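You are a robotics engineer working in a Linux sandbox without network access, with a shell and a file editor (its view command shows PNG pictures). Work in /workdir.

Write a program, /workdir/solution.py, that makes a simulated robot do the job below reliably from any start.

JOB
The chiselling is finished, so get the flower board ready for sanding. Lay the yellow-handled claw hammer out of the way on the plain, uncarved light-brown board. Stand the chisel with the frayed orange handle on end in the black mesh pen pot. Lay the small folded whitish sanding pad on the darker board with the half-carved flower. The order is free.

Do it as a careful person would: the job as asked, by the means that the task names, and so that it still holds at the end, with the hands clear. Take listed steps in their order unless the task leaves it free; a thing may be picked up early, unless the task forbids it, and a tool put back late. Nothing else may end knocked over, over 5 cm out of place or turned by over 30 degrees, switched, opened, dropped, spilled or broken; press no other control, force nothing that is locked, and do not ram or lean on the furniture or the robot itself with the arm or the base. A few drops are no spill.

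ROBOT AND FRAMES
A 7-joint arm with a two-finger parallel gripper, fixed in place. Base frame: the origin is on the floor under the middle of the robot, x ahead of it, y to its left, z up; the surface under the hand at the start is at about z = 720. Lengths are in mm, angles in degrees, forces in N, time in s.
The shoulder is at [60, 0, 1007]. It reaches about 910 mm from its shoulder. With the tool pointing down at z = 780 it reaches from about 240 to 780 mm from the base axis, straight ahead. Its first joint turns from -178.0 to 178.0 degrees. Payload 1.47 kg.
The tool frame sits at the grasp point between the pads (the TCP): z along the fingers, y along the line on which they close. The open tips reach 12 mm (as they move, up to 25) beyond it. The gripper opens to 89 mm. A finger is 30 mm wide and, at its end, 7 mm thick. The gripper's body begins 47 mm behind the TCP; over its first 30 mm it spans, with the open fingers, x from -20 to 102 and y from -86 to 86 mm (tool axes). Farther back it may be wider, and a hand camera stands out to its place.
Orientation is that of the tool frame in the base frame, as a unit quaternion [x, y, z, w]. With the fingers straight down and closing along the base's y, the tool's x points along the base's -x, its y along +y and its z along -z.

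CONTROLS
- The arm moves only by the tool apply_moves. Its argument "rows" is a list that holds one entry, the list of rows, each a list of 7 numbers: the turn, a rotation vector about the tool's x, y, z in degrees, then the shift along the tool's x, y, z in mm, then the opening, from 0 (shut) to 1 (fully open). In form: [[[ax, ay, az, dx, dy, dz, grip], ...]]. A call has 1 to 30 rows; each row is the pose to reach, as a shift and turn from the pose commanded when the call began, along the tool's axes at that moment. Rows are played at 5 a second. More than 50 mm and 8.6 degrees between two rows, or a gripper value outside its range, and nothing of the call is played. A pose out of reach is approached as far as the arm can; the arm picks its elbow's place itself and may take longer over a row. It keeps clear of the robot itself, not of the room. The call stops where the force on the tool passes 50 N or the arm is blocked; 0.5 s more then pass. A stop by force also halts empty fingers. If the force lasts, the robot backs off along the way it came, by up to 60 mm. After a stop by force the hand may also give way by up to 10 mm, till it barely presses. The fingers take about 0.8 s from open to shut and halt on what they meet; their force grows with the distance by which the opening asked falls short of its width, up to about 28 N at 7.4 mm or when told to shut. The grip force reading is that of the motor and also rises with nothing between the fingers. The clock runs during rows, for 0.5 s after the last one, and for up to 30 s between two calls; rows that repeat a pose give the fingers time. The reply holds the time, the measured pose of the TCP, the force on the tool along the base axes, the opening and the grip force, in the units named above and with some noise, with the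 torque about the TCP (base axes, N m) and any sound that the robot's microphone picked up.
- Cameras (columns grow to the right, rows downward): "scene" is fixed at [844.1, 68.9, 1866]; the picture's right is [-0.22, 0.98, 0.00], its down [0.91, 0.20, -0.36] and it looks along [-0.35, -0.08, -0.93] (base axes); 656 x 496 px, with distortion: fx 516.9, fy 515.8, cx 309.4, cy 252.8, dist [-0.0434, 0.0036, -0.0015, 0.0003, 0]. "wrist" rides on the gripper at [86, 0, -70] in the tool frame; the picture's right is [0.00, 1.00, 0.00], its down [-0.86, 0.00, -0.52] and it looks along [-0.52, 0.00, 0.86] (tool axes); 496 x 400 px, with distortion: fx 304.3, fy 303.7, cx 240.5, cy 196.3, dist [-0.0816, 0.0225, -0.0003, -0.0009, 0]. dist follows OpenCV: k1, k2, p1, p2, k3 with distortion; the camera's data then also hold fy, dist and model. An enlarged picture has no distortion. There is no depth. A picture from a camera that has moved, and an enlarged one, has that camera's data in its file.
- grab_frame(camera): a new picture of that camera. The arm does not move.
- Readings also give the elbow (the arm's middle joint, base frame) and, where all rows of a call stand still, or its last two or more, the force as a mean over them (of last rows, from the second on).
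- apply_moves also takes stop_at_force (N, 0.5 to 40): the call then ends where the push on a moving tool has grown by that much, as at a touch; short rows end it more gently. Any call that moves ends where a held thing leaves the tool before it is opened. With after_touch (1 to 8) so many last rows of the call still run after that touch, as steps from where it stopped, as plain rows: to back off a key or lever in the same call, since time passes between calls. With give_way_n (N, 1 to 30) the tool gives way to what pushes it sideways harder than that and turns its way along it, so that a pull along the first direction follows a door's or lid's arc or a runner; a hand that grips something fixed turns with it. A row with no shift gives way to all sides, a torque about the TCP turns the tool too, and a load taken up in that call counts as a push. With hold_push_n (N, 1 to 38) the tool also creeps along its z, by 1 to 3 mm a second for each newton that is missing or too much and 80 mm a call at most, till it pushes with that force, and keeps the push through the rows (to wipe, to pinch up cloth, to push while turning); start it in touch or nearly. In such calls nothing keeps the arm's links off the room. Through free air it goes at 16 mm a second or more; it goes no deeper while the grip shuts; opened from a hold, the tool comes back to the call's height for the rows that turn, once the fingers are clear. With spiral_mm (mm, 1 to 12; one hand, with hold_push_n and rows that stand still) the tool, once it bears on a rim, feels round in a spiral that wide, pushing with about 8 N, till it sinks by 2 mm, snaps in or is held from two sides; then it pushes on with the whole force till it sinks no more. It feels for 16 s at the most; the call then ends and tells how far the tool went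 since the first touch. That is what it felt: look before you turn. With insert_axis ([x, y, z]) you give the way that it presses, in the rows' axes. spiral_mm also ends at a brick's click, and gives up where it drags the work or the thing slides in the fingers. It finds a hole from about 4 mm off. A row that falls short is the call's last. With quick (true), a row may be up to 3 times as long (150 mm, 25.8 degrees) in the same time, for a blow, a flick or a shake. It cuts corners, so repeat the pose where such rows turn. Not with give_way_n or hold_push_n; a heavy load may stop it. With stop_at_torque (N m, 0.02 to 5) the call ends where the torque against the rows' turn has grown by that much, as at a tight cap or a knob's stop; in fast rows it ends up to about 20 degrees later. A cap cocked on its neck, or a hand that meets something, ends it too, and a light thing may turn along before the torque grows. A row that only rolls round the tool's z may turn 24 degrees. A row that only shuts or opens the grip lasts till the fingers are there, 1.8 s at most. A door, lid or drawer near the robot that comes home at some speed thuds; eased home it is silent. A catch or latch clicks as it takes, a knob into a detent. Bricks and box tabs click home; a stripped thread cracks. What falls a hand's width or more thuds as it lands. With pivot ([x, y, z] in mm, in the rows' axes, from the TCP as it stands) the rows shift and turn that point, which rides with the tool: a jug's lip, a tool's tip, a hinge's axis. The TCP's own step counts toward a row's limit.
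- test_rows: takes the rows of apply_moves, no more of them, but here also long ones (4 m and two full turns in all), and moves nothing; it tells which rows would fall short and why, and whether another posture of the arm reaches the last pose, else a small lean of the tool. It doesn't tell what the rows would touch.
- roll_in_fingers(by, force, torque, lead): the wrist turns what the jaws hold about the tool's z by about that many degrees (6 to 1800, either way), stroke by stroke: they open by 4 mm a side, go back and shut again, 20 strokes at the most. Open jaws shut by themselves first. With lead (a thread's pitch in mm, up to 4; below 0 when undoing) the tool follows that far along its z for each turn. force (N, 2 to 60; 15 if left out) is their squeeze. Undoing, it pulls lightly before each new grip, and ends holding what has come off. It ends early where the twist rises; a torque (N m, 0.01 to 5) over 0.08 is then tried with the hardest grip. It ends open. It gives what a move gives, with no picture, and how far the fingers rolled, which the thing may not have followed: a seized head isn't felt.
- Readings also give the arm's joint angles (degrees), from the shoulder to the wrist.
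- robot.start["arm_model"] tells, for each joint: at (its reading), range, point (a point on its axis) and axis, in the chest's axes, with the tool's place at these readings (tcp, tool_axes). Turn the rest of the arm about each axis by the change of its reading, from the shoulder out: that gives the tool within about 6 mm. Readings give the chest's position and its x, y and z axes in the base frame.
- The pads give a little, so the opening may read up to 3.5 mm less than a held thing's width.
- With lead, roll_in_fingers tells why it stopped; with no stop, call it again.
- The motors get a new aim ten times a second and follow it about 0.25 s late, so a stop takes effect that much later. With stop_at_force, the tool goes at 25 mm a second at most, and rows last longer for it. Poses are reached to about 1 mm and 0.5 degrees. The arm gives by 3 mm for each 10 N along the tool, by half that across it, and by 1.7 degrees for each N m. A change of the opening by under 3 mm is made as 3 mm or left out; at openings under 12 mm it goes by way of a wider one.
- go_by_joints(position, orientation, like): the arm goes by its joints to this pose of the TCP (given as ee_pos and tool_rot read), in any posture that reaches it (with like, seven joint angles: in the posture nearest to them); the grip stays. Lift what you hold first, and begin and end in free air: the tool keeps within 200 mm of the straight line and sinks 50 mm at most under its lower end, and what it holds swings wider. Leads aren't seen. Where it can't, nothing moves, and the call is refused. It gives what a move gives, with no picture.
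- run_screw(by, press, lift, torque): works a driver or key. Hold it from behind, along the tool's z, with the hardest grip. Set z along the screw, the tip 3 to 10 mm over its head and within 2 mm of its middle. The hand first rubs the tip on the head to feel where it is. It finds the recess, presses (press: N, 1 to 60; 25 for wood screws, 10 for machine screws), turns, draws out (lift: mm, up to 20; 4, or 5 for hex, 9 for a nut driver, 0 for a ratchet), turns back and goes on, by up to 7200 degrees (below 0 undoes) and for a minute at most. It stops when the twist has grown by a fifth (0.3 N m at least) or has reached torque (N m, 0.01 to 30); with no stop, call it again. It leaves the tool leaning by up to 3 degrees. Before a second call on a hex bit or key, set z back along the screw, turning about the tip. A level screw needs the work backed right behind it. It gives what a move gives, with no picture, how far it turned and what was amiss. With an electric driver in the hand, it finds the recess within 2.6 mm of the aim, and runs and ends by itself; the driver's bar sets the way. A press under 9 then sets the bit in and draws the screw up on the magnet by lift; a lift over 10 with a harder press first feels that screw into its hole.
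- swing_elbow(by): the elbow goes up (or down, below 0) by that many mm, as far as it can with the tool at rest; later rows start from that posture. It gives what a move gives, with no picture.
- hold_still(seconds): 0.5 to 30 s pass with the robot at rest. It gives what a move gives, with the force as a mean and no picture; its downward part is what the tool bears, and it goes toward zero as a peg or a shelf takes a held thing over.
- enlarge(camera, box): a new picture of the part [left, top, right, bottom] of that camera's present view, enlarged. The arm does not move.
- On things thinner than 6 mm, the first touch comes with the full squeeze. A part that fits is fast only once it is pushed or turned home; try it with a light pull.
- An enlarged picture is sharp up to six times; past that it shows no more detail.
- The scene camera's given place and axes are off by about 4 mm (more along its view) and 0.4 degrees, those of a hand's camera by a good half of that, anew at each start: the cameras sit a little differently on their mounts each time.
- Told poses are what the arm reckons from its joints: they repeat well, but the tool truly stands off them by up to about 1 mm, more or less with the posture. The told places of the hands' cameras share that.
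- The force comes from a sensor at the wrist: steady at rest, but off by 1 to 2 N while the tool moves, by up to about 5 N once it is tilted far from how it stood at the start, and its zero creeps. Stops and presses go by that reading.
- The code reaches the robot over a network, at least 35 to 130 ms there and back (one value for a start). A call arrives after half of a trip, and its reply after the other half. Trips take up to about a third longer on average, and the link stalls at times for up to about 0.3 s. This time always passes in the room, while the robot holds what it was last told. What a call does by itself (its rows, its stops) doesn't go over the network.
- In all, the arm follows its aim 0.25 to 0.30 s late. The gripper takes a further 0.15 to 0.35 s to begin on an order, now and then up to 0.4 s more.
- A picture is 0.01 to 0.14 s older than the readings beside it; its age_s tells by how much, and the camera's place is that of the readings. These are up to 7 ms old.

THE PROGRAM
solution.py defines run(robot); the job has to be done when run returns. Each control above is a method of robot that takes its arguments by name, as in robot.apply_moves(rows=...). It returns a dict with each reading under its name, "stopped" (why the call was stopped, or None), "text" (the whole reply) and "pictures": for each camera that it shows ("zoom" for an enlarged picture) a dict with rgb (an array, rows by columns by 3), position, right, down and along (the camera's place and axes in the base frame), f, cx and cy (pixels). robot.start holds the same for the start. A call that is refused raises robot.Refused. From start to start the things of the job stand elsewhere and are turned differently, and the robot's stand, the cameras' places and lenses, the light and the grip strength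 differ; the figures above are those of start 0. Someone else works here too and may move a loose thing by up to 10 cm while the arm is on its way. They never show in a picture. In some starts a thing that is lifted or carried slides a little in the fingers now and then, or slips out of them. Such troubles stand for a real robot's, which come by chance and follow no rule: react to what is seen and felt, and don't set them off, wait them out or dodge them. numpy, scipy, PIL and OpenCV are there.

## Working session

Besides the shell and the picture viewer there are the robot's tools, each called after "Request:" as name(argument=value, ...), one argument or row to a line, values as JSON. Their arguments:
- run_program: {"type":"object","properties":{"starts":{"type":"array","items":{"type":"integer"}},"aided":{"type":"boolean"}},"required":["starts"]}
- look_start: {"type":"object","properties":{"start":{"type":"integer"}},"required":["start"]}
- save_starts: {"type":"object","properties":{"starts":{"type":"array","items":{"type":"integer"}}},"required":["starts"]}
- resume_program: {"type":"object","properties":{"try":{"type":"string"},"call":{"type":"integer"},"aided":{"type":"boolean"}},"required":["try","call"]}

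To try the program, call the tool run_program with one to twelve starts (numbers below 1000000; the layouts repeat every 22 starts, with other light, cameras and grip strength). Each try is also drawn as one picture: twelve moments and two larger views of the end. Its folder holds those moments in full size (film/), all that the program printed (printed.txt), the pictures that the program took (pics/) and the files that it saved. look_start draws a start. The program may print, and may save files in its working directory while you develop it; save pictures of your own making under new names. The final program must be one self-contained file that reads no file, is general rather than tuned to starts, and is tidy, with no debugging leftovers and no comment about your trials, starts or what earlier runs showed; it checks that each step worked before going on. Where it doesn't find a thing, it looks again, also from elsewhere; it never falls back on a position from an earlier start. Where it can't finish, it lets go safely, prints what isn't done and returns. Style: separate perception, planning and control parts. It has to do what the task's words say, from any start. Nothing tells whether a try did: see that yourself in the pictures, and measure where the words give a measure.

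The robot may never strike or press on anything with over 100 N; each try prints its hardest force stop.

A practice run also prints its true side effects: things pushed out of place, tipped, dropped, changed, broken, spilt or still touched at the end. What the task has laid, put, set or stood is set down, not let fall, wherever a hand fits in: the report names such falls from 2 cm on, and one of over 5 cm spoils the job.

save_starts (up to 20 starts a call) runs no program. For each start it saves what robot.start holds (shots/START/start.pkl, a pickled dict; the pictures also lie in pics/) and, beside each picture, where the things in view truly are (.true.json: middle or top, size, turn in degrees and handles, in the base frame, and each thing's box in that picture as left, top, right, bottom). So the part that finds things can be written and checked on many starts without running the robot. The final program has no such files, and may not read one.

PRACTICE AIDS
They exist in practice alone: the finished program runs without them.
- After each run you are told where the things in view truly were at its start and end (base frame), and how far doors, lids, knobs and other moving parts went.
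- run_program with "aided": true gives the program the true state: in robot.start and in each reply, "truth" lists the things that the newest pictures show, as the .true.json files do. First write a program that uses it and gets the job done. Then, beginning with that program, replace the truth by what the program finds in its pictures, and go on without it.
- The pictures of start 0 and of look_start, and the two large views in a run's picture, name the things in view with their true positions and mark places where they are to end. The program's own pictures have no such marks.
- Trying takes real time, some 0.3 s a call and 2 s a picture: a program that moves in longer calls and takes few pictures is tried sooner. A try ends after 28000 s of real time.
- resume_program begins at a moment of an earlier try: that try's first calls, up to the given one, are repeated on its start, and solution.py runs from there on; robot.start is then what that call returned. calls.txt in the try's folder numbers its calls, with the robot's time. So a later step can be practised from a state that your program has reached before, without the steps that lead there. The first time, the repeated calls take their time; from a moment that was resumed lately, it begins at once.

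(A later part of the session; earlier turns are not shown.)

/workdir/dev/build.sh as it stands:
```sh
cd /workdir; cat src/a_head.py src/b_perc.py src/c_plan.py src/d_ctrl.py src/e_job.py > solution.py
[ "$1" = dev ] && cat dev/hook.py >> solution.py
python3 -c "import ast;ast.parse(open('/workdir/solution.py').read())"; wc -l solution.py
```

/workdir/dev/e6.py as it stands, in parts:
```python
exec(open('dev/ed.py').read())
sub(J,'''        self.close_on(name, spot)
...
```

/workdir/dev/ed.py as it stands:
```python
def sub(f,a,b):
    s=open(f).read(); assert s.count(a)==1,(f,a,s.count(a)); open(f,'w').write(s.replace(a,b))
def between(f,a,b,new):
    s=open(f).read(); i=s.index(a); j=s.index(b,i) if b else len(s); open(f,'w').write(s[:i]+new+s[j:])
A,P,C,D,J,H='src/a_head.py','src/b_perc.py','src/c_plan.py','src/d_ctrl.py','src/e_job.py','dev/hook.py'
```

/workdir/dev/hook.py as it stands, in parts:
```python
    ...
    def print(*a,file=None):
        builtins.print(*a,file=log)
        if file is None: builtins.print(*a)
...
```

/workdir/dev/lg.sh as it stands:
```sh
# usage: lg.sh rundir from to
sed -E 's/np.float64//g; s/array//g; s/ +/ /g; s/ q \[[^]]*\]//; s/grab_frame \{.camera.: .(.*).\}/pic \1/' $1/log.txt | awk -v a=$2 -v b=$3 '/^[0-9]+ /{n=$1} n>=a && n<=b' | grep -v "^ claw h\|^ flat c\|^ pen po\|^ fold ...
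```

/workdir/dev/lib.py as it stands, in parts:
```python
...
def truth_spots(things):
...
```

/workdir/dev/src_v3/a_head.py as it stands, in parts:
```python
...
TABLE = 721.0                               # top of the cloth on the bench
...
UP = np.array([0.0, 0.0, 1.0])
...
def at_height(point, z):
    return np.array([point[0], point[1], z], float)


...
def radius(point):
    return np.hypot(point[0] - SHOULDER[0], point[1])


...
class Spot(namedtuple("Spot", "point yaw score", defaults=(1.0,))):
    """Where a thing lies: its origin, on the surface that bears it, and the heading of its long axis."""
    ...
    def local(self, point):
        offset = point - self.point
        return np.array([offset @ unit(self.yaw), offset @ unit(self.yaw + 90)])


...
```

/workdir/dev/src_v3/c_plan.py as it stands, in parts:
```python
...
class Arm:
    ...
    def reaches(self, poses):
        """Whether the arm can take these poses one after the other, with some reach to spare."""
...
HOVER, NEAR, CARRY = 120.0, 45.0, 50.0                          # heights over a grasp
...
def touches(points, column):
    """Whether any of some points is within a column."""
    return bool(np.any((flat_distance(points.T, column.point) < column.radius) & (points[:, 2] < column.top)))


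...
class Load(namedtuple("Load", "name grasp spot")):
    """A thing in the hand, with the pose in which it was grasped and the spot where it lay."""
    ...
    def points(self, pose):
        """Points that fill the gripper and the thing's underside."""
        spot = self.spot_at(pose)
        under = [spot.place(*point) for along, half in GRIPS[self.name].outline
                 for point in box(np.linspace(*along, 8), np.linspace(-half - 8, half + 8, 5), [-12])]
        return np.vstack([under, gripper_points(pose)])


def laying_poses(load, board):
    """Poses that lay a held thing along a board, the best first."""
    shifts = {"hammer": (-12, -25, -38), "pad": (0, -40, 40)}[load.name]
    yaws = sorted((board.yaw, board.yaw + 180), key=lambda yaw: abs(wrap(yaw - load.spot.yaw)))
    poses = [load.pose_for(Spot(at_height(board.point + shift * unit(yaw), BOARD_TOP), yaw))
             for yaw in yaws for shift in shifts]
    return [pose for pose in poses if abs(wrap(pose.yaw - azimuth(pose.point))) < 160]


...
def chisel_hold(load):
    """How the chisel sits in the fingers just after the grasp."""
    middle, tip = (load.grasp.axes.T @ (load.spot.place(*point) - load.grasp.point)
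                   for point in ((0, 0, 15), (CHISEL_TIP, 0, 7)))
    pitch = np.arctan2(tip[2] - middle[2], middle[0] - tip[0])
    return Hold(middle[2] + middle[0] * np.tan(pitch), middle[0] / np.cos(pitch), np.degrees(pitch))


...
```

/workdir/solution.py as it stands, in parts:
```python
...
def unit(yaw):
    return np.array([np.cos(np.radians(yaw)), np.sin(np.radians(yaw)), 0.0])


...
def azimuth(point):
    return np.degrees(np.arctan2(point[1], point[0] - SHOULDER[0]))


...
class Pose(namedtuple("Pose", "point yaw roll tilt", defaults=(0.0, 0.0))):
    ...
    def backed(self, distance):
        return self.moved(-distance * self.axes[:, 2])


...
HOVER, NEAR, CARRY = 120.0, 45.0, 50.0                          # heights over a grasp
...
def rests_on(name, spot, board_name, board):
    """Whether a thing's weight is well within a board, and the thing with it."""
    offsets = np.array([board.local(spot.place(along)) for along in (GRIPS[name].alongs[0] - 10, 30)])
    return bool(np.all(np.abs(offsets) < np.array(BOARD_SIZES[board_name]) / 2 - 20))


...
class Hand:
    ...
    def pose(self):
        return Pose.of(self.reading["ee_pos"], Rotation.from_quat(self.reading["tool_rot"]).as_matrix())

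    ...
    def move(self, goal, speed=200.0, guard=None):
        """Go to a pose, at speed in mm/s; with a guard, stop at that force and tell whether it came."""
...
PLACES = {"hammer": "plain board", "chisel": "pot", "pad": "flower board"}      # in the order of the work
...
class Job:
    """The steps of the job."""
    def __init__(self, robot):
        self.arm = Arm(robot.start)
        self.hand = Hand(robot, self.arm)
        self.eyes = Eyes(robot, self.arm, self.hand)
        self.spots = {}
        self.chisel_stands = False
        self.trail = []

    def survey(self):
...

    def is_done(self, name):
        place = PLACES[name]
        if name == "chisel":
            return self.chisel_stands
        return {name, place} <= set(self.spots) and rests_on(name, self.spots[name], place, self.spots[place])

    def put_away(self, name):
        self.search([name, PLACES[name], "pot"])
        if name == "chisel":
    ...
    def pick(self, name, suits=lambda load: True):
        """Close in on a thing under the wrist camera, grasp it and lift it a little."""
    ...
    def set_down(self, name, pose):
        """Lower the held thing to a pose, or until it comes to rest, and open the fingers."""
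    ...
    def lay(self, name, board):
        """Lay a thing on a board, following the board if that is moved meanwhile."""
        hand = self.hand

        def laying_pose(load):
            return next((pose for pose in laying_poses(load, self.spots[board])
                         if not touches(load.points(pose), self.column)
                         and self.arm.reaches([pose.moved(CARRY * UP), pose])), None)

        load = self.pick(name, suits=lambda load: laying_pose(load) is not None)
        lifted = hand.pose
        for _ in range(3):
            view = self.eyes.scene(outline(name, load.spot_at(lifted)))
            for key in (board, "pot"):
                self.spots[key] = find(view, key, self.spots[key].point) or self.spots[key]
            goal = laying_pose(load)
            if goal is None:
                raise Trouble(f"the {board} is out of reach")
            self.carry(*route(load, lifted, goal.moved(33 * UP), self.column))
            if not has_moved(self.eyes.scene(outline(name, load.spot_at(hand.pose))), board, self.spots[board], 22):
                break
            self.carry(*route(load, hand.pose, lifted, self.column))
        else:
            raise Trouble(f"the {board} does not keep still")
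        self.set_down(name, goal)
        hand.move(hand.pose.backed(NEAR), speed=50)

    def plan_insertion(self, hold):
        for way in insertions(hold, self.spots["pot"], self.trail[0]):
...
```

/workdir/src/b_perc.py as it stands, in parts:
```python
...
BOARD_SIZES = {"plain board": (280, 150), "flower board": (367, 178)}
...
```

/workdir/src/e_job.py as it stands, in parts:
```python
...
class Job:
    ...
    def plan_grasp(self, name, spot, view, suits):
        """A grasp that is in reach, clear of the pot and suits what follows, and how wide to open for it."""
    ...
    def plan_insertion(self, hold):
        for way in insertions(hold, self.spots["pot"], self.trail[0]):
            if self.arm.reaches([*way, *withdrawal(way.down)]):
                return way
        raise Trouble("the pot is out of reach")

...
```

```bash
cd /workdir && python3 - <<'E'
exec(open('dev/ed.py').read())
sub(J,'''        self.chisel_stands = False
        self.trail = []
''','''        self.laid = set()
        self.chisel_stands = False
        self.trail = []
''')
sub(J,'''    def is_done(self, name):
        place = PLACES[name]
        if name == "chisel":
            return self.chisel_stands
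        return {name, place} <= set(self.spots) and rests_on(name, self.spots[name], place, self.spots[place])
''','''    def is_done(self, name):
        """Whether a thing is seen in its place. What has only fallen onto its board is still to be laid there."""
        place = PLACES[name]
        if name == "chisel":
            return self.chisel_stands
        return name in self.laid and {name, place} <= set(self.spots) \\
            and rests_on(name, self.spots[name], place, self.spots[place])
''')
sub(J,'''        load = self.pick(name, suits=lambda load: laying_pose(load) is not None)
''','''        self.laid.discard(name)
        load = self.pick(name, suits=lambda load: laying_pose(load) is not None)
''')
sub(J,'''        self.set_down(name, goal)
        hand.move(hand.pose.backed(NEAR), speed=50)
''','''        self.set_down(name, goal)
        self.laid.add(name)
        hand.move(hand.pose.backed(NEAR), speed=50)
''')
E
cat > dev/fault1.py <<'E'

# ---- dev: pretend that things were moved
_pa=Job.put_away; _seen={}
def _off(s,d,a,dy=0): return s._replace(point=s.point+d*unit(a),yaw=s.yaw+dy)
def put_away(self,name):
    k=_seen[name]=_seen.get(name,0)+1
    if k==1:
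        s=self.spots[name]; self.spots[name]=_off(s,95,azimuth(s.point)+{'hammer':150,'chisel':100,'pad':200}[name],15)
        if name=='chisel': s=self.spots['pot']; self.spots['pot']=_off(s,90,azimuth(s.point)-70)
        _seen['board']=1
    _pa(self,name)
    if k==1: self.laid.discard(name)
Job.put_away=put_away
_find=find
def find(view,name,near=None,*a):
    r=_find(view,name,near,*a)
    if r and near is not None and 'board' in name and _seen.get('board'):
        _seen['board']=0; return _off(r,70,azimuth(r.point)+(200 if 'plain' in name else 20))
    return r
_sp=Job.sight_pot
def sight_pot(self,hold):
    h=_sp(self,hold); k=_seen['sp']=_seen.get('sp',0)+1
    s=self.spots['pot']
    if k==1: self.spots['pot']=_off(s,85,azimuth(s.point)-60)
    return h
Job.sight_pot=sight_pot
E
bash dev/build.sh; cat dev/fault1.py dev/hook.py >> solution.py
```

```text
1090 solution.py
```

Request:
run_program(
  starts=[64,66],
  aided=true,
)

```text
start 64: the program ran to its end; ended at 257 s after 133 calls; force stops 0; side effects: none; picture: runs/033_start64/film.png
truly, at the start (base frame, mm): claw hammer middle [534.0, 592.0, 734.0], turned 147.0 degrees; practice blank middle [269.0, 634.0, 729.0], turned 39.0 degrees; flat chisel with the frayed handle middle [709.0, 249.0, 734.0], turned 145.0 degrees; pen pot middle [172.0, 411.0, 769.0], turned -68.0 degrees; folded sanding pad middle [642.0, 332.0, 724.0]; half-carved flower board middle [432.0, 267.0, 729.0], turned 128.0 degrees; pink table cover middle [578.0, 259.0, 699.0], its own corners [[1040.0, 328.0, 595.0], [564.0, 805.0, 720.0], [136.0, 359.0, 595.0], [601.0, -158.0, 561.0]], 76% lying open; wrapped sweet middle [544.0, 476.0, 726.0], turned -175.0 degrees
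truly, at the end (base frame, mm): claw hammer middle [276.0, 651.0, 752.0], turned 130.0 degrees; practice blank middle [270.0, 634.0, 729.0], turned 39.0 degrees; flat chisel with the frayed handle middle [139.0, 421.0, 830.0], turned -26.0 degrees; pen pot middle [164.0, 413.0, 769.0], turned -68.0 degrees; folded sanding pad middle [427.0, 276.0, 742.0]; half-carved flower board middle [432.0, 267.0, 729.0], turned 128.0 degrees
hammer: the plain board is out of reach
done

start 66: the program ran to its end; ended at 264 s after 143 calls; force stops 0; side effects: none; picture: runs/033_start66/film.png
truly, at the start (base frame, mm): claw hammer middle [697.0, -9.0, 734.0], turned 102.0 degrees; practice blank middle [611.0, 235.0, 729.0], turned -180.0 degrees; flat chisel with the frayed handle middle [576.0, -375.0, 734.0], turned 100.0 degrees; pen pot middle [327.0, 280.0, 769.0], turned 133.0 degrees; folded sanding pad middle [588.0, -269.0, 724.0]; half-carved flower board middle [375.0, -57.0, 729.0], turned -91.0 degrees; wood chip middle [420.0, 345.0, 721.0], turned -161.0 degrees; wood chip middle [310.0, 355.0, 721.0], turned -105.0 degrees
truly, at the end (base frame, mm): claw hammer middle [629.0, 242.0, 751.0], turned 91.0 degrees; practice blank middle [611.0, 235.0, 729.0], turned -180.0 degrees; flat chisel with the frayed handle middle [304.0, 306.0, 829.0], turned -49.0 degrees; pen pot middle [322.0, 286.0, 769.0], turned 134.0 degrees; folded sanding pad middle [388.0, -39.0, 742.0]; half-carved flower board middle [375.0, -57.0, 729.0], turned -91.0 degrees
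done
```

```bash
cd /workdir && bash dev/lg.sh runs/033_start64 1 133 | sed -E 's/ T \[[^]]*\]//' | grep -v "find ('\(plain\|flower\)" | cut -c1-120
```

```text
1 go_by t 3.5 [163.2, -386.5, 1059.6] o -75 0 -0 F [0.2, 0.1, -0.2] w 88.9 0.1 
2 pic scene
 find ('hammer', (([522.8, 565.4, 721. ]), 57.1, 0.99))
 find ('chisel', (([748.4, 223.6, 721. ]), 146.8, 0.94))
 find ('pad', (([652.4, 323.5, 721. ]), 142.4, 0.95))
 find ('pot', (([171.8, 407.5, 721. ]), 0.0, 0.9))
 shows_standing_chisel False
3 go_by t 10.2 [372.7, 415.6, 1059.9] o 72 0 -0 F [0.0, 0.2, 0.0] w 88.9 0.1 
4 apply 8 t 13.1 [415.3, 476.8, 868.8] o 72 0 0 F [0.1, 0.1, 0.0] w 46.4 0.1 
5 pic wrist
 find ('hammer', (([522.5, 565.6, 721. ]), 56.8, 0.72))
6 apply 4 t 14.8 [482.1, 507.0, 869.4] o 57 0 -0 F [-0.2, 0.0, 0.2] w 46.4 0.0 
7 pic wrist
 find ('hammer', (([523.7, 565.7, 721. ]), 56.0, 0.96))
8 apply 3 t 16.3 [488.1, 512.6, 793.9] o 56 0 -0 F [0.0, 0.0, 0.0] w 46.4 0.1 
9 pic wrist
 find ('hammer', (([523.8, 565.7, 721. ]), 56.8, 0.9))
10 apply 2 t 17.5 [491.3, 516.6, 784.7] o 57 -0 0 F [-0.1, -0.2, 0.2] w 46.4 0.0 
11 apply 12 5 t 20.6 [490.8, 516.1, 747.7] o 57 -0 0 F [0.2, 0.2, 0.0] w 46.4 0.1 
12 apply 3 t 23.3 [491.3, 517.0, 747.7] o 57 -0 -0 F [-0.2, -1.0, 0.0] w 27.5 27.0 
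13 apply 8 t 26.3 [491.8, 516.2, 797.9] o 57 -0 0 F [-0.2, 0.2, -6.2] w 27.5 27.0 
14 pic scene
 find ('pot', (([171.7, 407.2, 721. ]), 0.0, 0.91))
hammer: the plain board is out of reach
15 apply 1 t 27.4 [490.6, 517.2, 797.8] o 57 -0 0 F [0.0, 0.1, -6.4] w 27.5 27.2 
16 apply 4 t 28.8 [491.6, 516.6, 769.9] o 57 -0 -0 F [0.0, 0.1, -6.2] w 27.5 27.0 
17 apply 19 10 t 33.2 [491.4, 517.4, 748.1] o 57 -0 -0 F [0.1, 0.3, -4.8] w 27.5 27.1 
18 apply 2 t 35.1 [491.4, 517.3, 748.1] o 57 -0 0 F [-0.1, -0.1, 0.0] w 49.9 0.0 
19 apply 1 t 36.3 [491.4, 517.3, 748.1] o 57 -0 0 F [-0.1, -0.1, 0.0] w 62.0 0.0 
20 apply 9 t 38.7 [491.1, 516.9, 817.8] o 57 -0 0 F [0.0, -0.1, -0.1] w 62.0 0.1 
21 apply 11 t 41.5 [392.6, 400.0, 1060.1] o 57 -0 0 F [-0.1, 0.1, -0.2] w 62.0 0.1 
22 go_by t 45.0 [163.2, -386.0, 1059.6] o -75 0 -0 F [0.0, 0.2, 0.0] w 62.0 0.1 
23 pic scene
 find ('hammer', (([523. , 567.1, 721. ]), 56.6, 0.99))
 find ('chisel', (([748.8, 223.4, 721. ]), 146.6, 0.94))
 find ('pad', (([652.4, 323.5, 721. ]), 142.4, 0.97))
 find ('pot', (([171.8, 407.3, 721. ]), 0.0, 0.9))
 shows_standing_chisel False
24 go_by t 51.3 [392.2, 401.0, 1060.2] o 57 -0 -0 F [0.2, 0.4, 0.1] w 62.0 0.0 
25 apply 9 t 53.8 [482.3, 507.2, 868.9] o 56 0 0 F [0.1, 0.1, -0.1] w 46.0 0.1 
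26 pic wrist
 find ('hammer', (([523.8, 567.1, 721. ]), 55.9, 0.95))
27 apply 3 t 55.3 [487.2, 514.2, 794.6] o 56 0 -0 F [0.0, 0.5, 0.3] w 46.0 0.1 
28 pic wrist
 find ('hammer', (([523.9, 567.2, 721. ]), 56.1, 0.91))
29 apply 2 t 56.6 [491.5, 518.5, 784.5] o 56 0 -0 F [0.2, 0.2, 0.2] w 46.0 0.1 
30 apply 12 5 t 59.6 [490.7, 518.0, 748.4] o 56 0 -0 F [0.0, 0.3, -0.1] w 46.0 0.1 
31 apply 3 t 61.4 [490.8, 517.4, 747.9] o 56 -0 0 F [-0.3, -2.5, 0.7] w 27.5 26.7 
32 apply 8 t 63.6 [490.5, 518.0, 797.4] o 56 -0 -0 F [-0.1, 0.1, -6.5] w 27.5 27.4 
33 pic scene
 find ('pot', (([172.7, 407.4, 721. ]), 0.0, 0.9))
34 apply 18 t 68.2 [216.4, 585.7, 798.2] o 40 -0 0 F [-0.1, 0.2, -6.4] w 27.5 27.0 
35 pic scene
 has_moved ('plain board', False)
36 apply 2 t 69.3 [216.4, 585.8, 786.9] o 40 -0 0 F [-0.1, 0.1, -6.2] w 27.5 26.6 
37 apply 19 10 t 73.7 [216.0, 587.0, 768.0] o 40 0 -0 F [1.1, 1.8, 1.5] w 27.5 26.7 
38 apply 2 t 76.6 [215.4, 586.2, 767.6] o 40 0 -0 F [0.2, 0.3, 0.0] w 50.4 0.0 
39 apply 7 t 78.6 [215.5, 586.1, 810.3] o 40 0 -0 F [-0.1, 0.1, -0.3] w 50.4 0.1 
40 apply 10 t 81.2 [192.8, 503.8, 1059.4] o 40 -0 -0 F [0.0, 0.3, -0.6] w 50.4 0.0 
41 go_by t 85.1 [163.4, -386.5, 1060.2] o -75 0 -0 F [-0.1, 0.2, -0.1] w 50.4 0.0 
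42 pic scene
 find ('hammer', (([260.5, 623.1, 721. ]), 40.4, 0.98))
 find ('chisel', (([749.7, 223.4, 721. ]), 146.8, 0.94))
 find ('pad', (([653.1, 323.7, 721. ]), 142.4, 0.96))
 find ('pot', (([172.8, 407.3, 721. ]), 0.0, 0.9))
 shows_standing_chisel False
43 go_by t 91.2 [527.6, 227.7, 1059.9] o -18 0 0 F [0.0, 0.0, -0.1] w 50.4 0.2 
44 apply 10 t 93.8 [673.2, 299.6, 867.9] o -18 -0 -0 F [0.0, 0.3, 0.0] w 47.3 0.2 
45 pic wrist
 find ('chisel', (([745.2, 223.2, 721. ]), 145.2, 0.98))
46 apply 4 t 95.6 [714.4, 220.1, 868.8] o -35 -0 -0 F [0.2, 0.2, 0.1] w 47.3 0.1 
47 pic wrist
 find ('chisel', (([743.9, 223. , 721. ]), 145.0, 0.92))
48 apply 3 t 97.2 [728.1, 225.3, 793.0] o -35 -0 0 F [0.0, 0.2, 0.0] w 47.3 0.0 
49 pic wrist
 find ('chisel', (([744.7, 223.1, 721. ]), 145.5, 0.91))
50 apply 2 t 98.6 [736.7, 227.7, 783.5] o -35 -0 0 F [0.1, 0.0, 0.0] w 47.3 0.0 
51 apply 12 5 t 101.6 [737.5, 228.4, 748.6] o -34 -0 0 F [-0.1, 0.1, 0.1] w 47.3 0.0 
52 apply 3 t 103.4 [737.5, 228.4, 748.6] o -34 -0 0 F [0.0, 0.3, 0.2] w 29.3 27.1 
53 apply 8 t 105.7 [737.3, 228.5, 798.1] o -34 -0 0 F [0.1, 0.1, -1.5] w 29.3 27.0 
54 apply 28 t 111.9 [552.2, 166.0, 804.7] o 93 -0 0 F [-0.1, 0.3, -1.1] w 29.3 27.3 
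55 apply 15 t 115.5 [446.0, 324.8, 930.6] o 111 -0 50 F [-0.1, -0.3, -1.2] w 29.3 26.8 
56 pic wrist
 held_chisel (([13.1, 9. , 3.1]), ([12. , 8. , 2.8]))
 find ('pot', (([174.2, 410.2, 721. ]), 0.0, 0.88))
57 apply 6 t 117.8 [372.3, 355.6, 930.7] o 121 0 50 F [0.0, -0.1, -1.5] w 29.3 26.4 
58 pic wrist
 held_chisel (([12. , 8. , 2.8]), ([11.7, 8.8, 3.3]))
 find ('pot', (([173.5, 410.4, 721. ]), 0.0, 0.88))
59 apply 11 t 120.9 [317.1, 403.8, 985.9] o 155 0 82 F [-0.2, -0.2, -1.8] w 29.3 27.1 
60 apply 5 t 122.5 [248.6, 434.1, 985.1] o 156 -0 82 F [-0.2, -0.3, -1.8] w 29.3 27.0 
61 apply 20 4 t 127.2 [249.3, 434.6, 888.2] o 155 0 82 F [-0.3, -0.2, -1.7] w 29.3 26.9 
62 pic wrist
 shows_mesh False
63 apply 7 t 129.3 [249.2, 435.0, 986.0] o 156 0 82 F [-0.3, -0.4, -1.7] w 29.3 27.3 
64 apply 5 t 130.9 [317.6, 404.0, 984.2] o 156 0 82 F [-0.2, -0.1, -1.7] w 29.3 26.8 
65 apply 12 t 133.9 [442.6, 347.0, 931.0] o 112 -0 50 F [-0.2, 0.0, -1.2] w 29.3 27.1 
66 pic wrist
 held_chisel (([11.7, 8.8, 3.3]), ([14.7, 11. , 5.2]))
 find ('pot', (([174.3, 410.8, 721. ]), 0.0, 0.89))
67 apply 5 t 135.9 [371.8, 356.2, 931.1] o 122 0 50 F [-0.2, -0.2, -1.4] w 29.3 26.8 
68 pic wrist
 held_chisel (([14.7, 11. , 5.2]), ([14.8, 11. , 4.8]))
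 find ('pot', (([172.9, 410.7, 721. ]), 0.0, 0.88))
69 apply 12 t 139.2 [241.0, 391.3, 983.5] o 165 -0 80 F [-0.3, -0.2, -1.9] w 29.3 26.8 
70 apply 5 t 140.8 [168.7, 411.3, 984.1] o 164 -0 81 F [-0.4, -0.5, -1.7] w 29.3 26.8 
71 apply 20 4 t 145.4 [168.8, 412.5, 887.4] o 164 -0 81 F [-0.3, -0.3, -1.9] w 29.3 27.2 
72 pic wrist
 shows_mesh True
 held_chisel (([14.8, 11. , 4.8]), ([17.5, 12.1, 6.4]))
73 apply 4 4 t 147.1 [171.5, 411.2, 875.9] o 165 -0 79 F [-0.5, -0.2, -1.7] w 29.3 26.5 
74 apply 25 2 t 150.9 [171.4, 411.1, 863.3] o 165 0 79 F [-0.4, -0.2, -0.5] w 29.3 26.1 stopped in row 16: the force on 
75 apply 2 t 151.9 [171.5, 411.3, 865.0] o 165 0 79 F [-0.3, -0.3, -1.9] w 29.3 27.0 
76 apply 10 5 t 154.5 [152.4, 416.0, 864.7] o 165 0 79 F [-0.1, -0.2, -1.8] w 29.3 27.0 
77 apply 7 2 t 156.0 [153.0, 416.1, 863.4] o 165 0 79 F [0.0, -0.4, 0.1] w 29.3 26.5 stopped in row 4: the force on the 
78 apply 3 t 157.4 [152.7, 416.0, 863.4] o 165 0 79 F [-0.2, -0.1, -0.8] w 36.1 0.1 
79 apply 5 t 160.0 [152.7, 416.1, 863.4] o 165 0 79 F [-0.1, -0.1, -0.7] w 88.9 0.1 
80 apply 5 5 t 161.7 [152.9, 416.4, 838.9] o 165 0 79 F [-0.3, 0.0, -0.6] w 88.9 0.1 
81 apply 18 t 166.0 [287.6, 379.6, 839.3] o 165 0 79 F [-0.6, -0.3, -0.6] w 88.9 0.0 
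82 pic wrist
 shows_standing_chisel True
83 apply 9 t 168.6 [287.2, 379.5, 1060.4] o 165 0 79 F [-0.4, -0.3, -0.8] w 88.9 0.0 
84 go_by t 173.4 [163.0, -386.6, 1060.5] o -75 0 0 F [-0.2, 0.2, -0.2] w 88.9 0.1 
85 pic scene
 find ('hammer', (([258.6, 625.6, 721. ]), 40.2, 0.98))
 find ('chisel', None)
 find ('pad', (([653.1, 323.5, 721. ]), 142.2, 0.94))
 find ('pot', (([165.8, 410.3, 721. ]), 0.0, 0.83))
 shows_standing_chisel True
86 go_by t 179.4 [530.1, 222.4, 1060.0] o -23 -0 0 F [-0.2, 0.4, -0.2] w 88.9 0.0 
87 apply 8 t 182.4 [589.7, 253.3, 870.1] o -23 0 -0 F [-0.4, 0.3, -0.1] w 47.3 0.1 
88 pic wrist
 find ('pad', (([650.6, 322.8, 721. ]), 141.2, 0.97))
89 apply 4 t 184.1 [638.3, 317.0, 869.8] o -39 -0 -0 F [-0.2, 0.3, -0.2] w 47.3 0.1 
90 pic wrist
 find ('pad', (([652.5, 322.5, 721. ]), 141.8, 0.96))
91 apply 3 t 185.6 [648.2, 320.0, 795.2] o -38 0 -0 F [-0.3, 0.1, -0.3] w 47.3 0.0 
92 pic wrist
 find ('pad', (([653.3, 322.2, 721. ]), 141.9, 0.98))
93 apply 2 t 186.9 [653.1, 321.5, 784.0] o -39 -0 0 F [-0.3, 0.2, -0.2] w 47.3 0.0 
94 apply 12 5 t 189.9 [653.0, 322.9, 750.3] o -38 -0 -0 F [-0.4, 0.3, 0.1] w 47.3 0.0 
95 apply 3 t 192.0 [653.2, 322.9, 750.8] o -38 -0 -0 F [-0.2, 0.4, 0.8] w 27.5 4.2 
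96 apply 8 t 194.2 [653.2, 322.4, 800.6] o -38 -0 -0 F [-0.3, 0.4, -0.6] w 27.3 3.3 
97 pic scene
 find ('pot', (([166.1, 410.6, 721. ]), 0.0, 0.83))
98 apply 12 t 197.5 [475.3, 321.4, 800.3] o -53 0 -0 F [-0.3, 0.5, -0.3] w 27.3 3.5 
99 pic scene
 has_moved ('flower board', True)
100 apply 12 t 200.7 [652.9, 322.2, 799.6] o -38 -0 -0 F [-0.5, 0.4, -0.2] w 27.3 3.9 
101 pic scene
 find ('pot', (([166.1, 410.6, 721. ]), 0.0, 0.83))
102 apply 15 t 204.6 [435.5, 262.1, 800.7] o -53 -0 -0 F [-0.2, 0.4, -0.4] w 27.3 3.2 
103 pic scene
 has_moved ('flower board', False)
104 apply 2 t 205.8 [435.3, 262.8, 790.2] o -54 -0 -0 F [0.0, 0.3, -0.3] w 27.3 3.4 
105 apply 19 5 t 210.2 [435.4, 263.3, 768.3] o -53 -1 -1 F [-0.6, 0.1, 1.5] w 27.5 3.9 
106 apply 2 t 211.8 [435.2, 263.3, 767.1] o -53 -1 -0 F [-0.4, 0.3, 0.0] w 50.4 0.0 
107 apply 3 t 213.0 [435.0, 263.3, 776.8] o -53 -1 -0 F [-0.4, 0.3, -0.2] w 50.4 0.0 
108 pic wrist
 find ('pad', (([435.4, 261.1, 741. ]), 126.1, 0.99))
109 apply 7 t 215.4 [435.4, 263.3, 821.8] o -53 -1 -0 F [-0.4, 0.4, -0.3] w 50.4 0.1 
110 apply 9 t 217.9 [435.0, 263.2, 1059.9] o -53 -1 -0 F [-0.3, 0.5, -0.3] w 50.4 0.1 
111 go_by t 221.0 [162.8, -386.3, 1059.9] o -75 -0 -0 F [-0.3, 0.5, -0.2] w 50.4 0.0 
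112 pic scene
 find ('hammer', (([258.1, 626.9, 721. ]), 40.8, 0.98))
 find ('chisel', None)
 find ('pad', (([438.4, 258.1, 721. ]), 127.1, 0.99))
 find ('pot', (([166. , 410.5, 721. ]), 0.0, 0.82))
 shows_standing_chisel True
113 go_by t 226.8 [438.1, 258.4, 1059.9] o -53 -0 -0 F [-0.2, 0.3, -0.2] w 50.4 0.0 
114 apply 8 t 229.0 [439.4, 257.3, 869.9] o -53 0 0 F [-0.3, 0.3, 0.0] w 46.4 0.0 
115 pic wrist
 find ('pad', (([433.6, 263.9, 721. ]), 126.2, 0.9))
 find ('pad', (([434.2, 263.6, 738. ]), 125.9, 0.98))
116 apply 3 t 230.6 [434.2, 264.1, 811.6] o -54 -0 0 F [-0.2, 0.5, -0.3] w 46.4 0.2 
117 pic wrist
 find ('pad', (([434.5, 262.8, 738. ]), 126.5, 1.0))
118 apply 2 t 231.9 [434.3, 261.4, 802.3] o -54 -0 0 F [-0.1, 0.5, -0.1] w 46.4 0.0 
119 apply 12 5 t 234.9 [435.4, 263.3, 766.9] o -53 0 0 F [-0.3, 0.3, -0.1] w 46.4 0.0 
120 apply 3 t 236.8 [435.5, 263.2, 767.3] o -53 0 -0 F [-0.4, 0.0, 1.1] w 27.3 5.2 
121 apply 8 t 239.0 [434.8, 263.5, 817.2] o -53 0 -0 F [-0.4, 0.3, -0.5] w 27.3 4.5 
122 pic scene
 find ('pot', (([166.1, 410.6, 721. ]), 0.0, 0.82))
123 apply 1 t 240.1 [436.3, 265.0, 816.9] o -53 0 -0 F [-0.3, 0.5, -0.6] w 27.3 4.8 
124 pic scene
 has_moved ('flower board', False)
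125 apply 4 t 241.6 [436.1, 263.8, 789.1] o -54 0 -0 F [-0.2, 0.4, -0.5] w 27.3 4.4 
126 apply 19 5 t 246.1 [435.7, 264.5, 767.5] o -54 0 -0 F [-0.3, 0.4, -0.2] w 27.3 4.3 
127 apply 2 t 247.7 [435.7, 264.6, 767.4] o -54 0 0 F [-0.4, 0.2, -0.3] w 51.3 0.2 
128 apply 3 t 248.9 [435.8, 264.7, 776.0] o -54 0 0 F [-0.2, 0.4, -0.3] w 51.3 0.0 
129 pic wrist
 find ('pad', (([437.3, 262.2, 741. ]), 125.9, 0.98))
130 apply 7 t 251.1 [436.0, 264.8, 821.2] o -54 0 0 F [-0.2, 0.2, -0.4] w 51.3 0.2 
131 apply 9 t 253.6 [436.1, 263.1, 1059.7] o -54 0 0 F [-0.5, 0.5, -0.3] w 51.3 0.1 
132 go_by t 256.6 [163.4, -386.0, 1060.9] o -75 -0 0 F [-0.3, 0.5, -0.2] w 51.3 0.1 
133 pic scene
 find ('hammer', (([258.1, 626.9, 721. ]), 40.8, 0.98))
 find ('chisel', None)
 find ('pad', (([439.9, 259.6, 721. ]), 126.9, 0.99))
 find ('pot', (([166.2, 410.7, 721. ]), 0.0, 0.82))
 shows_standing_chisel True
done
```

```bash
cd /workdir && bash dev/lg.sh runs/033_start66 1 100 | sed -E 's/ T \[[^]]*\]//' | grep -v "find ('\(plain\|flower\|pad\|pot\)" | cut -c1-120
```

```text
1 go_by t 3.6 [163.2, -386.5, 1059.8] o -75 -0 0 F [-0.1, 0.1, 0.0] w 88.8 0.1 
2 pic scene
 find ('hammer', (([669.8, -20.9, 721. ]), 11.5, 1.0))
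 find ('chisel', (([ 583.8, -417.5, 721. ]), 100.1, 0.94))
 shows_standing_chisel False
3 go_by t 9.3 [536.2, 2.4, 1059.6] o 26 0 0 F [-0.2, -0.2, -0.5] w 88.8 0.1 
4 apply 8 t 12.3 [537.2, 3.0, 869.0] o 26 -0 -0 F [0.2, 0.1, 0.1] w 46.4 0.0 
5 pic wrist
 find ('hammer', (([670.5, -20.1, 721. ]), 12.0, 0.74))
6 apply 4 t 14.0 [612.2, -29.8, 869.4] o 12 -0 -0 F [-0.3, 0.2, 0.2] w 39.2 0.1 
7 pic wrist
 find ('hammer', (([670.3, -21.3, 721. ]), 11.1, 0.97))
8 apply 3 t 15.4 [612.8, -32.5, 793.5] o 11 -0 0 F [0.1, -0.1, 0.4] w 46.4 0.1 
9 pic wrist
 find ('hammer', (([670.6, -21.1, 721. ]), 11.1, 0.9))
10 apply 2 t 16.7 [611.8, -31.6, 784.1] o 11 -0 0 F [0.2, -0.4, -0.2] w 46.4 0.1 
11 apply 12 5 t 19.7 [612.9, -32.7, 748.8] o 11 0 -0 F [0.0, -0.2, 0.1] w 46.4 0.1 
12 apply 3 t 21.8 [612.9, -32.4, 749.0] o 11 0 -0 F [0.5, 0.6, 0.0] w 27.6 28.2 
13 apply 8 t 24.0 [612.7, -32.5, 799.2] o 11 0 -0 F [0.5, -0.2, -6.3] w 27.6 27.8 
14 pic scene
15 apply 16 t 28.1 [487.8, 186.6, 798.3] o 0 0 0 F [0.0, -0.2, -6.5] w 27.6 27.7 
16 pic scene
 has_moved ('plain board', True)
17 apply 16 t 32.0 [612.2, -33.3, 799.8] o 11 0 -0 F [-0.1, -0.3, -6.1] w 27.6 28.1 
18 pic scene
19 apply 18 t 36.5 [537.1, 235.7, 798.6] o -0 0 -0 F [0.0, 0.0, -6.0] w 27.6 27.3 
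20 pic scene
 has_moved ('plain board', False)
21 apply 2 t 37.7 [538.7, 234.5, 788.2] o -0 0 -0 F [-0.1, -0.2, -6.2] w 27.6 28.5 
22 apply 19 10 t 42.1 [538.2, 234.8, 767.1] o -0 0 -0 F [0.9, -0.8, -4.4] w 27.6 27.9 
23 apply 2 t 43.9 [537.9, 235.3, 766.5] o 0 0 0 F [0.0, -0.5, 0.0] w 50.4 0.1 
24 apply 7 t 46.0 [537.8, 235.2, 811.0] o 0 0 0 F [0.4, -0.3, 0.0] w 50.4 0.1 
25 apply 10 t 48.6 [527.1, 230.4, 1060.3] o 0 0 0 F [0.4, -0.6, 0.1] w 50.4 0.1 
26 go_by t 51.3 [163.0, -386.6, 1059.7] o -75 -0 0 F [-0.3, -0.5, 0.3] w 50.4 0.1 
27 pic scene
 find ('hammer', (([592.8, 241. , 721. ]), 0.6, 0.92))
 find ('chisel', (([ 583.8, -417.5, 721. ]), 100.1, 0.95))
 shows_standing_chisel False
28 go_by t 57.5 [524.4, 234.4, 1059.7] o 0 0 -0 F [0.3, -0.1, 0.3] w 50.4 0.1 
29 apply 8 t 60.5 [533.4, 241.6, 870.2] o 0 0 -0 F [0.2, -0.1, 0.5] w 46.4 0.0 
30 pic wrist
 find ('hammer', (([586.4, 233. , 721. ]), 1.1, 0.92))
 find ('hammer', (([595.7, 233.6, 738. ]), -0.5, 0.94))
31 apply 3 t 62.1 [537.5, 233.9, 810.1] o -0 0 0 F [0.3, -0.3, 0.3] w 46.4 0.0 
32 pic wrist
 find ('hammer', (([596.7, 233.5, 738. ]), -0.8, 0.86))
33 apply 2 t 63.4 [537.6, 234.0, 801.1] o -1 -0 -0 F [0.4, -0.3, 0.6] w 46.4 0.2 
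34 apply 12 5 t 66.4 [537.4, 234.2, 765.5] o -1 0 -0 F [0.0, 0.0, 0.2] w 46.4 0.0 
35 apply 3 t 68.4 [537.1, 234.9, 766.1] o -0 0 0 F [0.3, 1.0, 0.9] w 27.6 27.4 
36 apply 8 t 70.6 [537.3, 234.7, 815.8] o -1 0 0 F [0.1, -0.4, -6.5] w 27.6 28.0 
37 pic scene
38 apply 1 t 71.7 [540.8, 234.1, 815.9] o 1 0 0 F [0.4, -0.2, -6.0] w 27.6 28.4 
39 pic scene
 has_moved ('plain board', False)
40 apply 4 t 73.3 [541.4, 234.3, 787.2] o 1 0 0 F [0.0, -0.1, -5.8] w 27.6 27.6 
41 apply 18 10 t 77.5 [540.4, 233.7, 766.5] o 1 -0 1 F [-0.1, -0.3, -6.2] w 27.6 27.4 
42 apply 2 t 79.3 [540.7, 234.6, 766.6] o 1 0 1 F [-0.2, -0.5, 0.6] w 50.4 0.0 
43 apply 7 t 81.3 [540.4, 234.0, 812.1] o 1 0 1 F [0.1, -0.4, 0.2] w 50.4 0.0 
44 apply 10 t 83.9 [528.3, 227.5, 1059.8] o 1 0 1 F [0.6, -0.2, 0.4] w 50.4 0.2 
45 go_by t 86.8 [163.4, -385.7, 1060.8] o -75 -0 -0 F [-0.2, 0.0, 0.0] w 50.4 0.0 
46 pic scene
 find ('hammer', (([597.2, 240.8, 721. ]), 1.4, 0.92))
 find ('chisel', (([ 583.8, -417.5, 721. ]), 100.1, 0.94))
 shows_standing_chisel False
47 go_by t 91.2 [511.1, -258.4, 1060.2] o -65 -0 -0 F [-0.1, -0.1, 0.0] w 50.4 0.1 
48 apply 9 t 93.6 [625.6, -327.7, 868.9] o -65 -0 0 F [0.2, -0.6, 0.7] w 47.2 0.0 
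49 pic wrist
 find ('chisel', (([ 582.5, -420.2, 721. ]), 99.6, 0.97))
50 apply 4 t 95.4 [577.7, -408.1, 867.6] o -80 0 -0 F [0.0, 0.0, 0.2] w 47.2 0.1 
51 pic wrist
 find ('chisel', (([ 582.6, -419.1, 721. ]), 99.4, 0.94))
52 apply 3 t 96.9 [579.9, -410.0, 793.7] o -81 0 -0 F [0.3, -0.8, 0.4] w 47.2 0.1 
53 pic wrist
 find ('chisel', (([ 583.2, -419.6, 721. ]), 99.9, 0.92))
54 apply 2 t 98.2 [581.9, -409.8, 782.8] o -80 -0 0 F [0.2, -0.5, 0.6] w 47.2 0.1 
55 apply 12 5 t 101.2 [581.8, -411.0, 748.4] o -80 0 -0 F [-0.1, -0.4, 0.3] w 47.2 0.0 
56 apply 3 t 103.1 [581.8, -411.0, 748.5] o -80 0 -0 F [0.2, -0.2, 0.1] w 29.6 28.2 
57 apply 8 t 105.3 [582.0, -411.0, 798.7] o -80 0 -0 F [0.2, -0.4, -0.8] w 29.6 28.2 
58 apply 30 t 112.0 [559.5, -139.4, 805.9] o 60 -0 0 F [0.2, -0.2, -0.9] w 29.6 27.7 
59 apply 16 t 115.8 [528.7, 71.4, 931.0] o 81 0 50 F [0.3, -0.3, -1.1] w 29.6 27.8 
60 pic wrist
 held_chisel (([13. , 8.7, 3.1]), ([11.2, 6.8, 3.8]))
61 apply 6 t 118.0 [476.9, 140.1, 930.9] o 93 0 50 F [0.0, -0.4, -0.2] w 29.6 27.6 
62 pic wrist
 held_chisel (([11.2, 6.8, 3.8]), ([11.1, 6.7, 3.6]))
63 apply 10 t 120.9 [451.1, 205.6, 987.4] o 127 0 82 F [0.0, -0.1, -0.7] w 29.6 28.3 
64 apply 5 t 122.5 [406.1, 266.9, 987.7] o 126 0 82 F [0.1, -0.2, -0.9] w 29.6 27.8 
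65 apply 20 4 t 127.1 [406.6, 267.0, 891.0] o 127 0 82 F [0.1, -0.1, -0.7] w 29.6 28.0 
66 pic wrist
 shows_mesh False
67 apply 7 t 129.3 [406.9, 265.6, 987.5] o 127 -0 82 F [0.0, 0.2, -0.5] w 29.6 28.0 
68 apply 5 t 130.9 [450.5, 205.8, 987.2] o 126 0 82 F [0.2, -0.2, -0.8] w 29.6 28.2 
69 apply 12 t 133.9 [532.3, 95.3, 930.3] o 83 -0 50 F [0.6, 0.2, -0.8] w 29.6 27.8 
70 pic wrist
 held_chisel (([11.1, 6.7, 3.6]), ([11.1, 6. , 3.6]))
71 apply 5 t 135.9 [476.9, 137.9, 931.0] o 93 -0 50 F [0.4, 0.1, -0.7] w 29.6 27.9 
72 pic wrist
 held_chisel (([11.1, 6. , 3.6]), ([10.8, 6.5, 3.6]))
73 apply 12 t 139.2 [377.4, 233.9, 987.9] o 136 0 82 F [0.3, -0.4, -1.1] w 29.6 28.1 
74 apply 5 t 140.9 [322.3, 286.0, 987.4] o 136 -0 82 F [0.4, 0.0, -0.8] w 29.6 28.0 
75 apply 20 4 t 145.5 [322.4, 286.3, 890.8] o 137 0 82 F [0.2, 0.2, -0.9] w 29.6 28.3 
76 pic wrist
 shows_mesh True
 held_chisel (([10.8, 6.5, 3.6]), ([10.8, 6.7, 3.4]))
77 apply 4 4 t 147.2 [322.3, 285.6, 879.5] o 136 0 82 F [0.3, -0.3, -0.6] w 29.6 28.1 
78 apply 25 2 t 150.7 [322.7, 286.1, 867.6] o 136 -0 82 F [0.1, -0.2, 0.6] w 29.6 27.9 stopped in row 15: the force on t
79 apply 2 t 151.8 [322.7, 285.9, 869.1] o 136 -0 82 F [0.2, -0.2, -0.6] w 29.6 28.1 
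80 apply 10 5 t 154.4 [309.3, 299.3, 869.8] o 136 -0 82 F [0.2, -0.3, -1.0] w 29.6 27.7 
81 apply 7 2 t 155.9 [309.2, 299.2, 867.4] o 136 -0 82 F [0.5, -0.2, 0.1] w 29.6 27.9 stopped in row 5: the force on the
82 apply 3 t 157.9 [309.2, 299.2, 867.4] o 136 -0 82 F [0.5, 0.0, 0.1] w 36.4 0.1 
83 apply 5 t 160.7 [309.2, 299.2, 867.4] o 136 -0 82 F [0.5, -0.1, -0.1] w 88.8 0.0 
84 apply 5 5 t 162.3 [309.3, 299.1, 843.8] o 136 -0 82 F [0.0, 0.1, 0.0] w 88.8 0.0 
85 apply 18 t 166.5 [409.9, 201.7, 842.5] o 136 -0 82 F [0.0, 0.1, 0.3] w 88.8 0.2 
86 pic wrist
 shows_standing_chisel True
87 apply 9 t 169.1 [410.1, 202.8, 1060.7] o 136 -0 82 F [-0.2, -0.5, 0.0] w 88.8 0.2 
88 go_by t 172.5 [163.3, -386.1, 1060.6] o -75 0 0 F [0.1, -0.5, 0.5] w 88.8 0.0 
89 pic scene
 find ('hammer', (([597.2, 240.8, 721. ]), 1.4, 0.92))
 find ('chisel', (([242.5, 382.4, 721. ]), -57.0, 0.78))
 shows_standing_chisel True
90 go_by t 177.5 [494.2, -271.2, 1059.6] o -68 -0 0 F [0.2, -0.4, 0.1] w 88.8 0.1 
91 apply 8 t 180.5 [495.8, -267.5, 870.6] o -67 -0 0 F [-0.1, -0.4, 0.0] w 47.2 0.1 
92 pic wrist
93 apply 4 t 182.5 [588.0, -281.7, 869.6] o -83 0 0 F [0.4, 0.0, 0.6] w 47.2 0.0 
94 pic wrist
95 apply 3 t 184.0 [589.1, -284.3, 794.9] o -83 -0 -0 F [0.5, -0.1, 0.7] w 47.2 0.0 
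96 pic wrist
97 apply 2 t 185.4 [589.6, -283.2, 784.6] o -83 0 0 F [0.1, -0.5, 0.8] w 47.2 0.1 
98 apply 12 5 t 188.4 [589.0, -283.1, 750.1] o -83 0 0 F [0.4, -0.6, 0.3] w 47.2 0.0 
99 apply 3 t 190.7 [589.3, -283.4, 750.6] o -83 -0 0 F [0.0, -0.1, 1.5] w 27.2 3.5 
100 apply 8 t 193.0 [588.7, -283.5, 800.1] o -83 -0 0 F [0.7, -0.4, 0.0] w 26.8 3.8 
```

```bash
cd /workdir && cat dev/plancheck.py; bash dev/build.sh; python3 -m pyflakes solution.py 2>&1 | head; awk 'length>120' solution.py
```

```text
import sys,json,pickle,time
exec(open('dev/lib.py').read()); exec(open('src/d_ctrl.py').read()); exec(open('src/e_job.py').read())
for s in range(22):
    st=pickle.load(open(f'shots/{s}/start.pkl','rb')); T=truth_spots(json.load(open(f'shots/{s}/pics/000_scene.true.json'))['things'])
    S={k:Spot(at_height(v[0],TABLE),v[1]) for k,v in T.items()}
    class Rb: start=st
    J=Job(Rb); J.spots=S; arm=J.arm; out=f'{s:2d}'; t0=time.time()
    for name,board in [('hammer','plain board'),('pad','flower board')]:
        J.chisel_stands=name=='pad'
        lp=lambda load: next((p for p in laying_poses(load,S[board]) if not touches(load.points(p),J.column) and arm.reaches([p.moved(CARRY*UP),p])),None)
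        try:
            g,o=J.plan_grasp(name,S[name],None,lambda load: lp(load) is not None); L=Load(name,g,S[name]); p=lp(L)
            r=route(L,g.moved(CARRY*UP),p.moved(33*UP),J.column)
            out+=f' | {name} z{g.point[2]:.0f} rel{wrap(g.yaw-azimuth(g.point)):.0f} {g.roll} {g.tilt} -> r{radius(p.point):.0f} rel{wrap(p.yaw-azimuth(p.point)):.0f} off{flat_distance(p.point,S[board].point):.0f} z{r[0].point[2]:.0f} {arm.reaches(r)*1}'
        except Trouble as e: out+=f' | {name} {e}'
    J.chisel_stands=False
    g,o=J.plan_grasp('chisel',S['chisel'],None,lambda load:True); L=Load('chisel',g,S['chisel']); h=chisel_hold(L)
    out+=f' | chisel z{g.point[2]:.0f} {g.roll} {g.tilt} tip{h.place(CHISEL_TIP).round()}'
    for k,w in enumerate(insertions(h,S['pot'],g)):
        ok=arm.reaches([*w,*withdrawal(w.down)]); out+=f' {int(ok)}'
    w=next(insertions(h,S['pot'],g)); r=route(L,g.moved(CARRY*UP),w.level,J.column)
    out+=f' z{r[0].point[2]:.0f}'
    print(out,'%.1f'%(time.time()-t0))
1090 solution.py
python3.13: No module named pyflakes
```

```bash
cd /workdir && cat > dev/plancheck2.py <<'E'
import sys,json,pickle,time
exec(open('dev/lib.py').read()); exec(open('src/d_ctrl.py').read()); exec(open('src/e_job.py').read())
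from collections import Counter
C=Counter(); N=Counter()
for s in range(22):
    st=pickle.load(open(f'shots/{s}/start.pkl','rb')); T=truth_spots(json.load(open(f'shots/{s}/pics/000_scene.true.json'))['things'])
    S0={k:Spot(at_height(v[0],TABLE),v[1]) for k,v in T.items()}
    class Rb: start=st
    J=Job(Rb); arm=J.arm; out=[]
    for moved in S0:
      for a in range(0,360,60):
        S=dict(S0); S[moved]=S[moved]._replace(point=S[moved].point+90*unit(azimuth(S[moved].point)+a)); J.spots=S
        if any(np.all(np.abs(S[b].local(S['pot'].point))<np.array(BOARD_SIZES[b])/2+30) for b in BOARD_SIZES): continue
        N[moved]+=1
        try:
            for name,board in [('hammer','plain board'),('pad','flower board')]:
                if moved not in(name,board,'pot'): continue
                J.chisel_stands=name=='pad'
                lp=lambda load: next((p for p in laying_poses(load,S[board]) if not touches(load.points(p),J.column) and arm.reaches([p.moved(CARRY*UP),p])),None)
                g,o=J.plan_grasp(name,S[name],None,lambda load: lp(load) is not None)
            if moved in('chisel','pot'):
                J.chisel_stands=False
                g,o=J.plan_grasp('chisel',S['chisel'],None,lambda load:True); L=Load('chisel',g,S['chisel']); J.trail=[g]; J.plan_insertion(chisel_hold(L))
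        except Trouble as e: out.append(f'{moved}@{a} r{radius(S[moved].point):.0f}: {str(e)[4:10]}'); C[moved]+=1
    print(s,out,flush=True)
print(C,N)
E
time python3 dev/plancheck2.py
```

```text
0 []
1 []
2 []
3 []
4 []
5 []
6 ['plain board@180 r558: hammer']
7 []
8 []
9 []
10 []
11 []
12 []
13 []
14 ['plain board@180 r634: hammer', 'pot@0 r547: hammer']
15 []
16 ['plain board@120 r727: hammer', 'pot@300 r597: hammer']
17 []
18 ['pot@300 r503: hammer']
19 []
20 []
21 []
Counter({'plain board': 3, 'pot': 3}) Counter({'hammer': 132, 'chisel': 132, 'pad': 132, 'plain board': 122, 'flower board': 120, 'pot': 111})
real	0m27.450s
user	0m27.420s
sys	0m0.192s
```

```bash
cd /workdir && python3 - <<'E'
exec(open('dev/ed.py').read())
sub(C,'"hammer": (-12, -25, -38)','"hammer": (-12, -25, -38, 5, 20, 35)')
E
python3 dev/plancheck2.py | grep -v '\[\]'; python3 dev/plancheck.py | cut -c1-70
```

```text
Counter() Counter({'hammer': 132, 'chisel': 132, 'pad': 132, 'plain board': 122, 'flower board': 120, 'pot': 111})
 0 | hammer z749 rel15 0 0 -> r534 rel-26 off71 z799 1 | pad z750 rel-
 1 | hammer z749 rel7 0 0 -> r699 rel-30 off71 z799 1 | pad z750 rel-6
 2 | hammer z749 rel11 0 0 -> r659 rel-25 off71 z799 1 | pad z750 rel-
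 3 | hammer z749 rel3 0 0 -> r707 rel-32 off71 z799 1 | pad z750 rel-7
 4 | hammer z749 rel7 0 0 -> r662 rel-24 off71 z799 1 | pad z750 rel-6
 5 | hammer z749 rel10 0 0 -> r631 rel-13 off71 z799 1 | pad z750 rel-
 6 | hammer z749 rel2 0 0 -> r586 rel-32 off71 z799 1 | pad z750 rel-7
 7 | hammer z749 rel11 0 0 -> r659 rel-25 off71 z799 1 | pad z750 rel-
 8 | hammer z749 rel7 0 0 -> r655 rel-29 off71 z799 1 | pad z750 rel-6
 9 | hammer z749 rel7 0 0 -> r681 rel-29 off71 z799 1 | pad z750 rel-6
10 | hammer z749 rel11 0 0 -> r642 rel-25 off71 z799 1 | pad z750 rel-
11 | hammer z749 rel3 0 0 -> r572 rel-35 off71 z799 1 | pad z750 rel-7
12 | hammer z749 rel15 0 0 -> r506 rel-37 off71 z799 1 | pad z750 rel-
13 | hammer z749 rel7 0 0 -> r569 rel-33 off71 z799 1 | pad z750 rel-6
14 | hammer z749 rel2 0 0 -> r665 rel-35 off71 z799 1 | pad z750 rel-7
15 | hammer z749 rel7 0 0 -> r638 rel-31 off71 z799 1 | pad z750 rel-6
16 | hammer z749 rel3 0 0 -> r707 rel-32 off71 z799 1 | pad z750 rel-7
17 | hammer z749 rel10 0 0 -> r545 rel-24 off71 z799 1 | pad z750 rel-
18 | hammer z749 rel7 0 0 -> r626 rel-21 off71 z799 1 | pad z750 rel-6
19 | hammer z749 rel7 0 0 -> r638 rel-31 off71 z799 1 | pad z750 rel-6
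20 | hammer z749 rel7 0 0 -> r609 rel-36 off71 z799 1 | pad z750 rel-6
21 | hammer z749 rel7 0 0 -> r501 rel-32 off71 z799 1 | pad z750 rel-6
```

```bash
cd /workdir && bash dev/build.sh dev; rm -rf dev/src_v3; cp -r src dev/src_v3
```

```text
1135 solution.py
```

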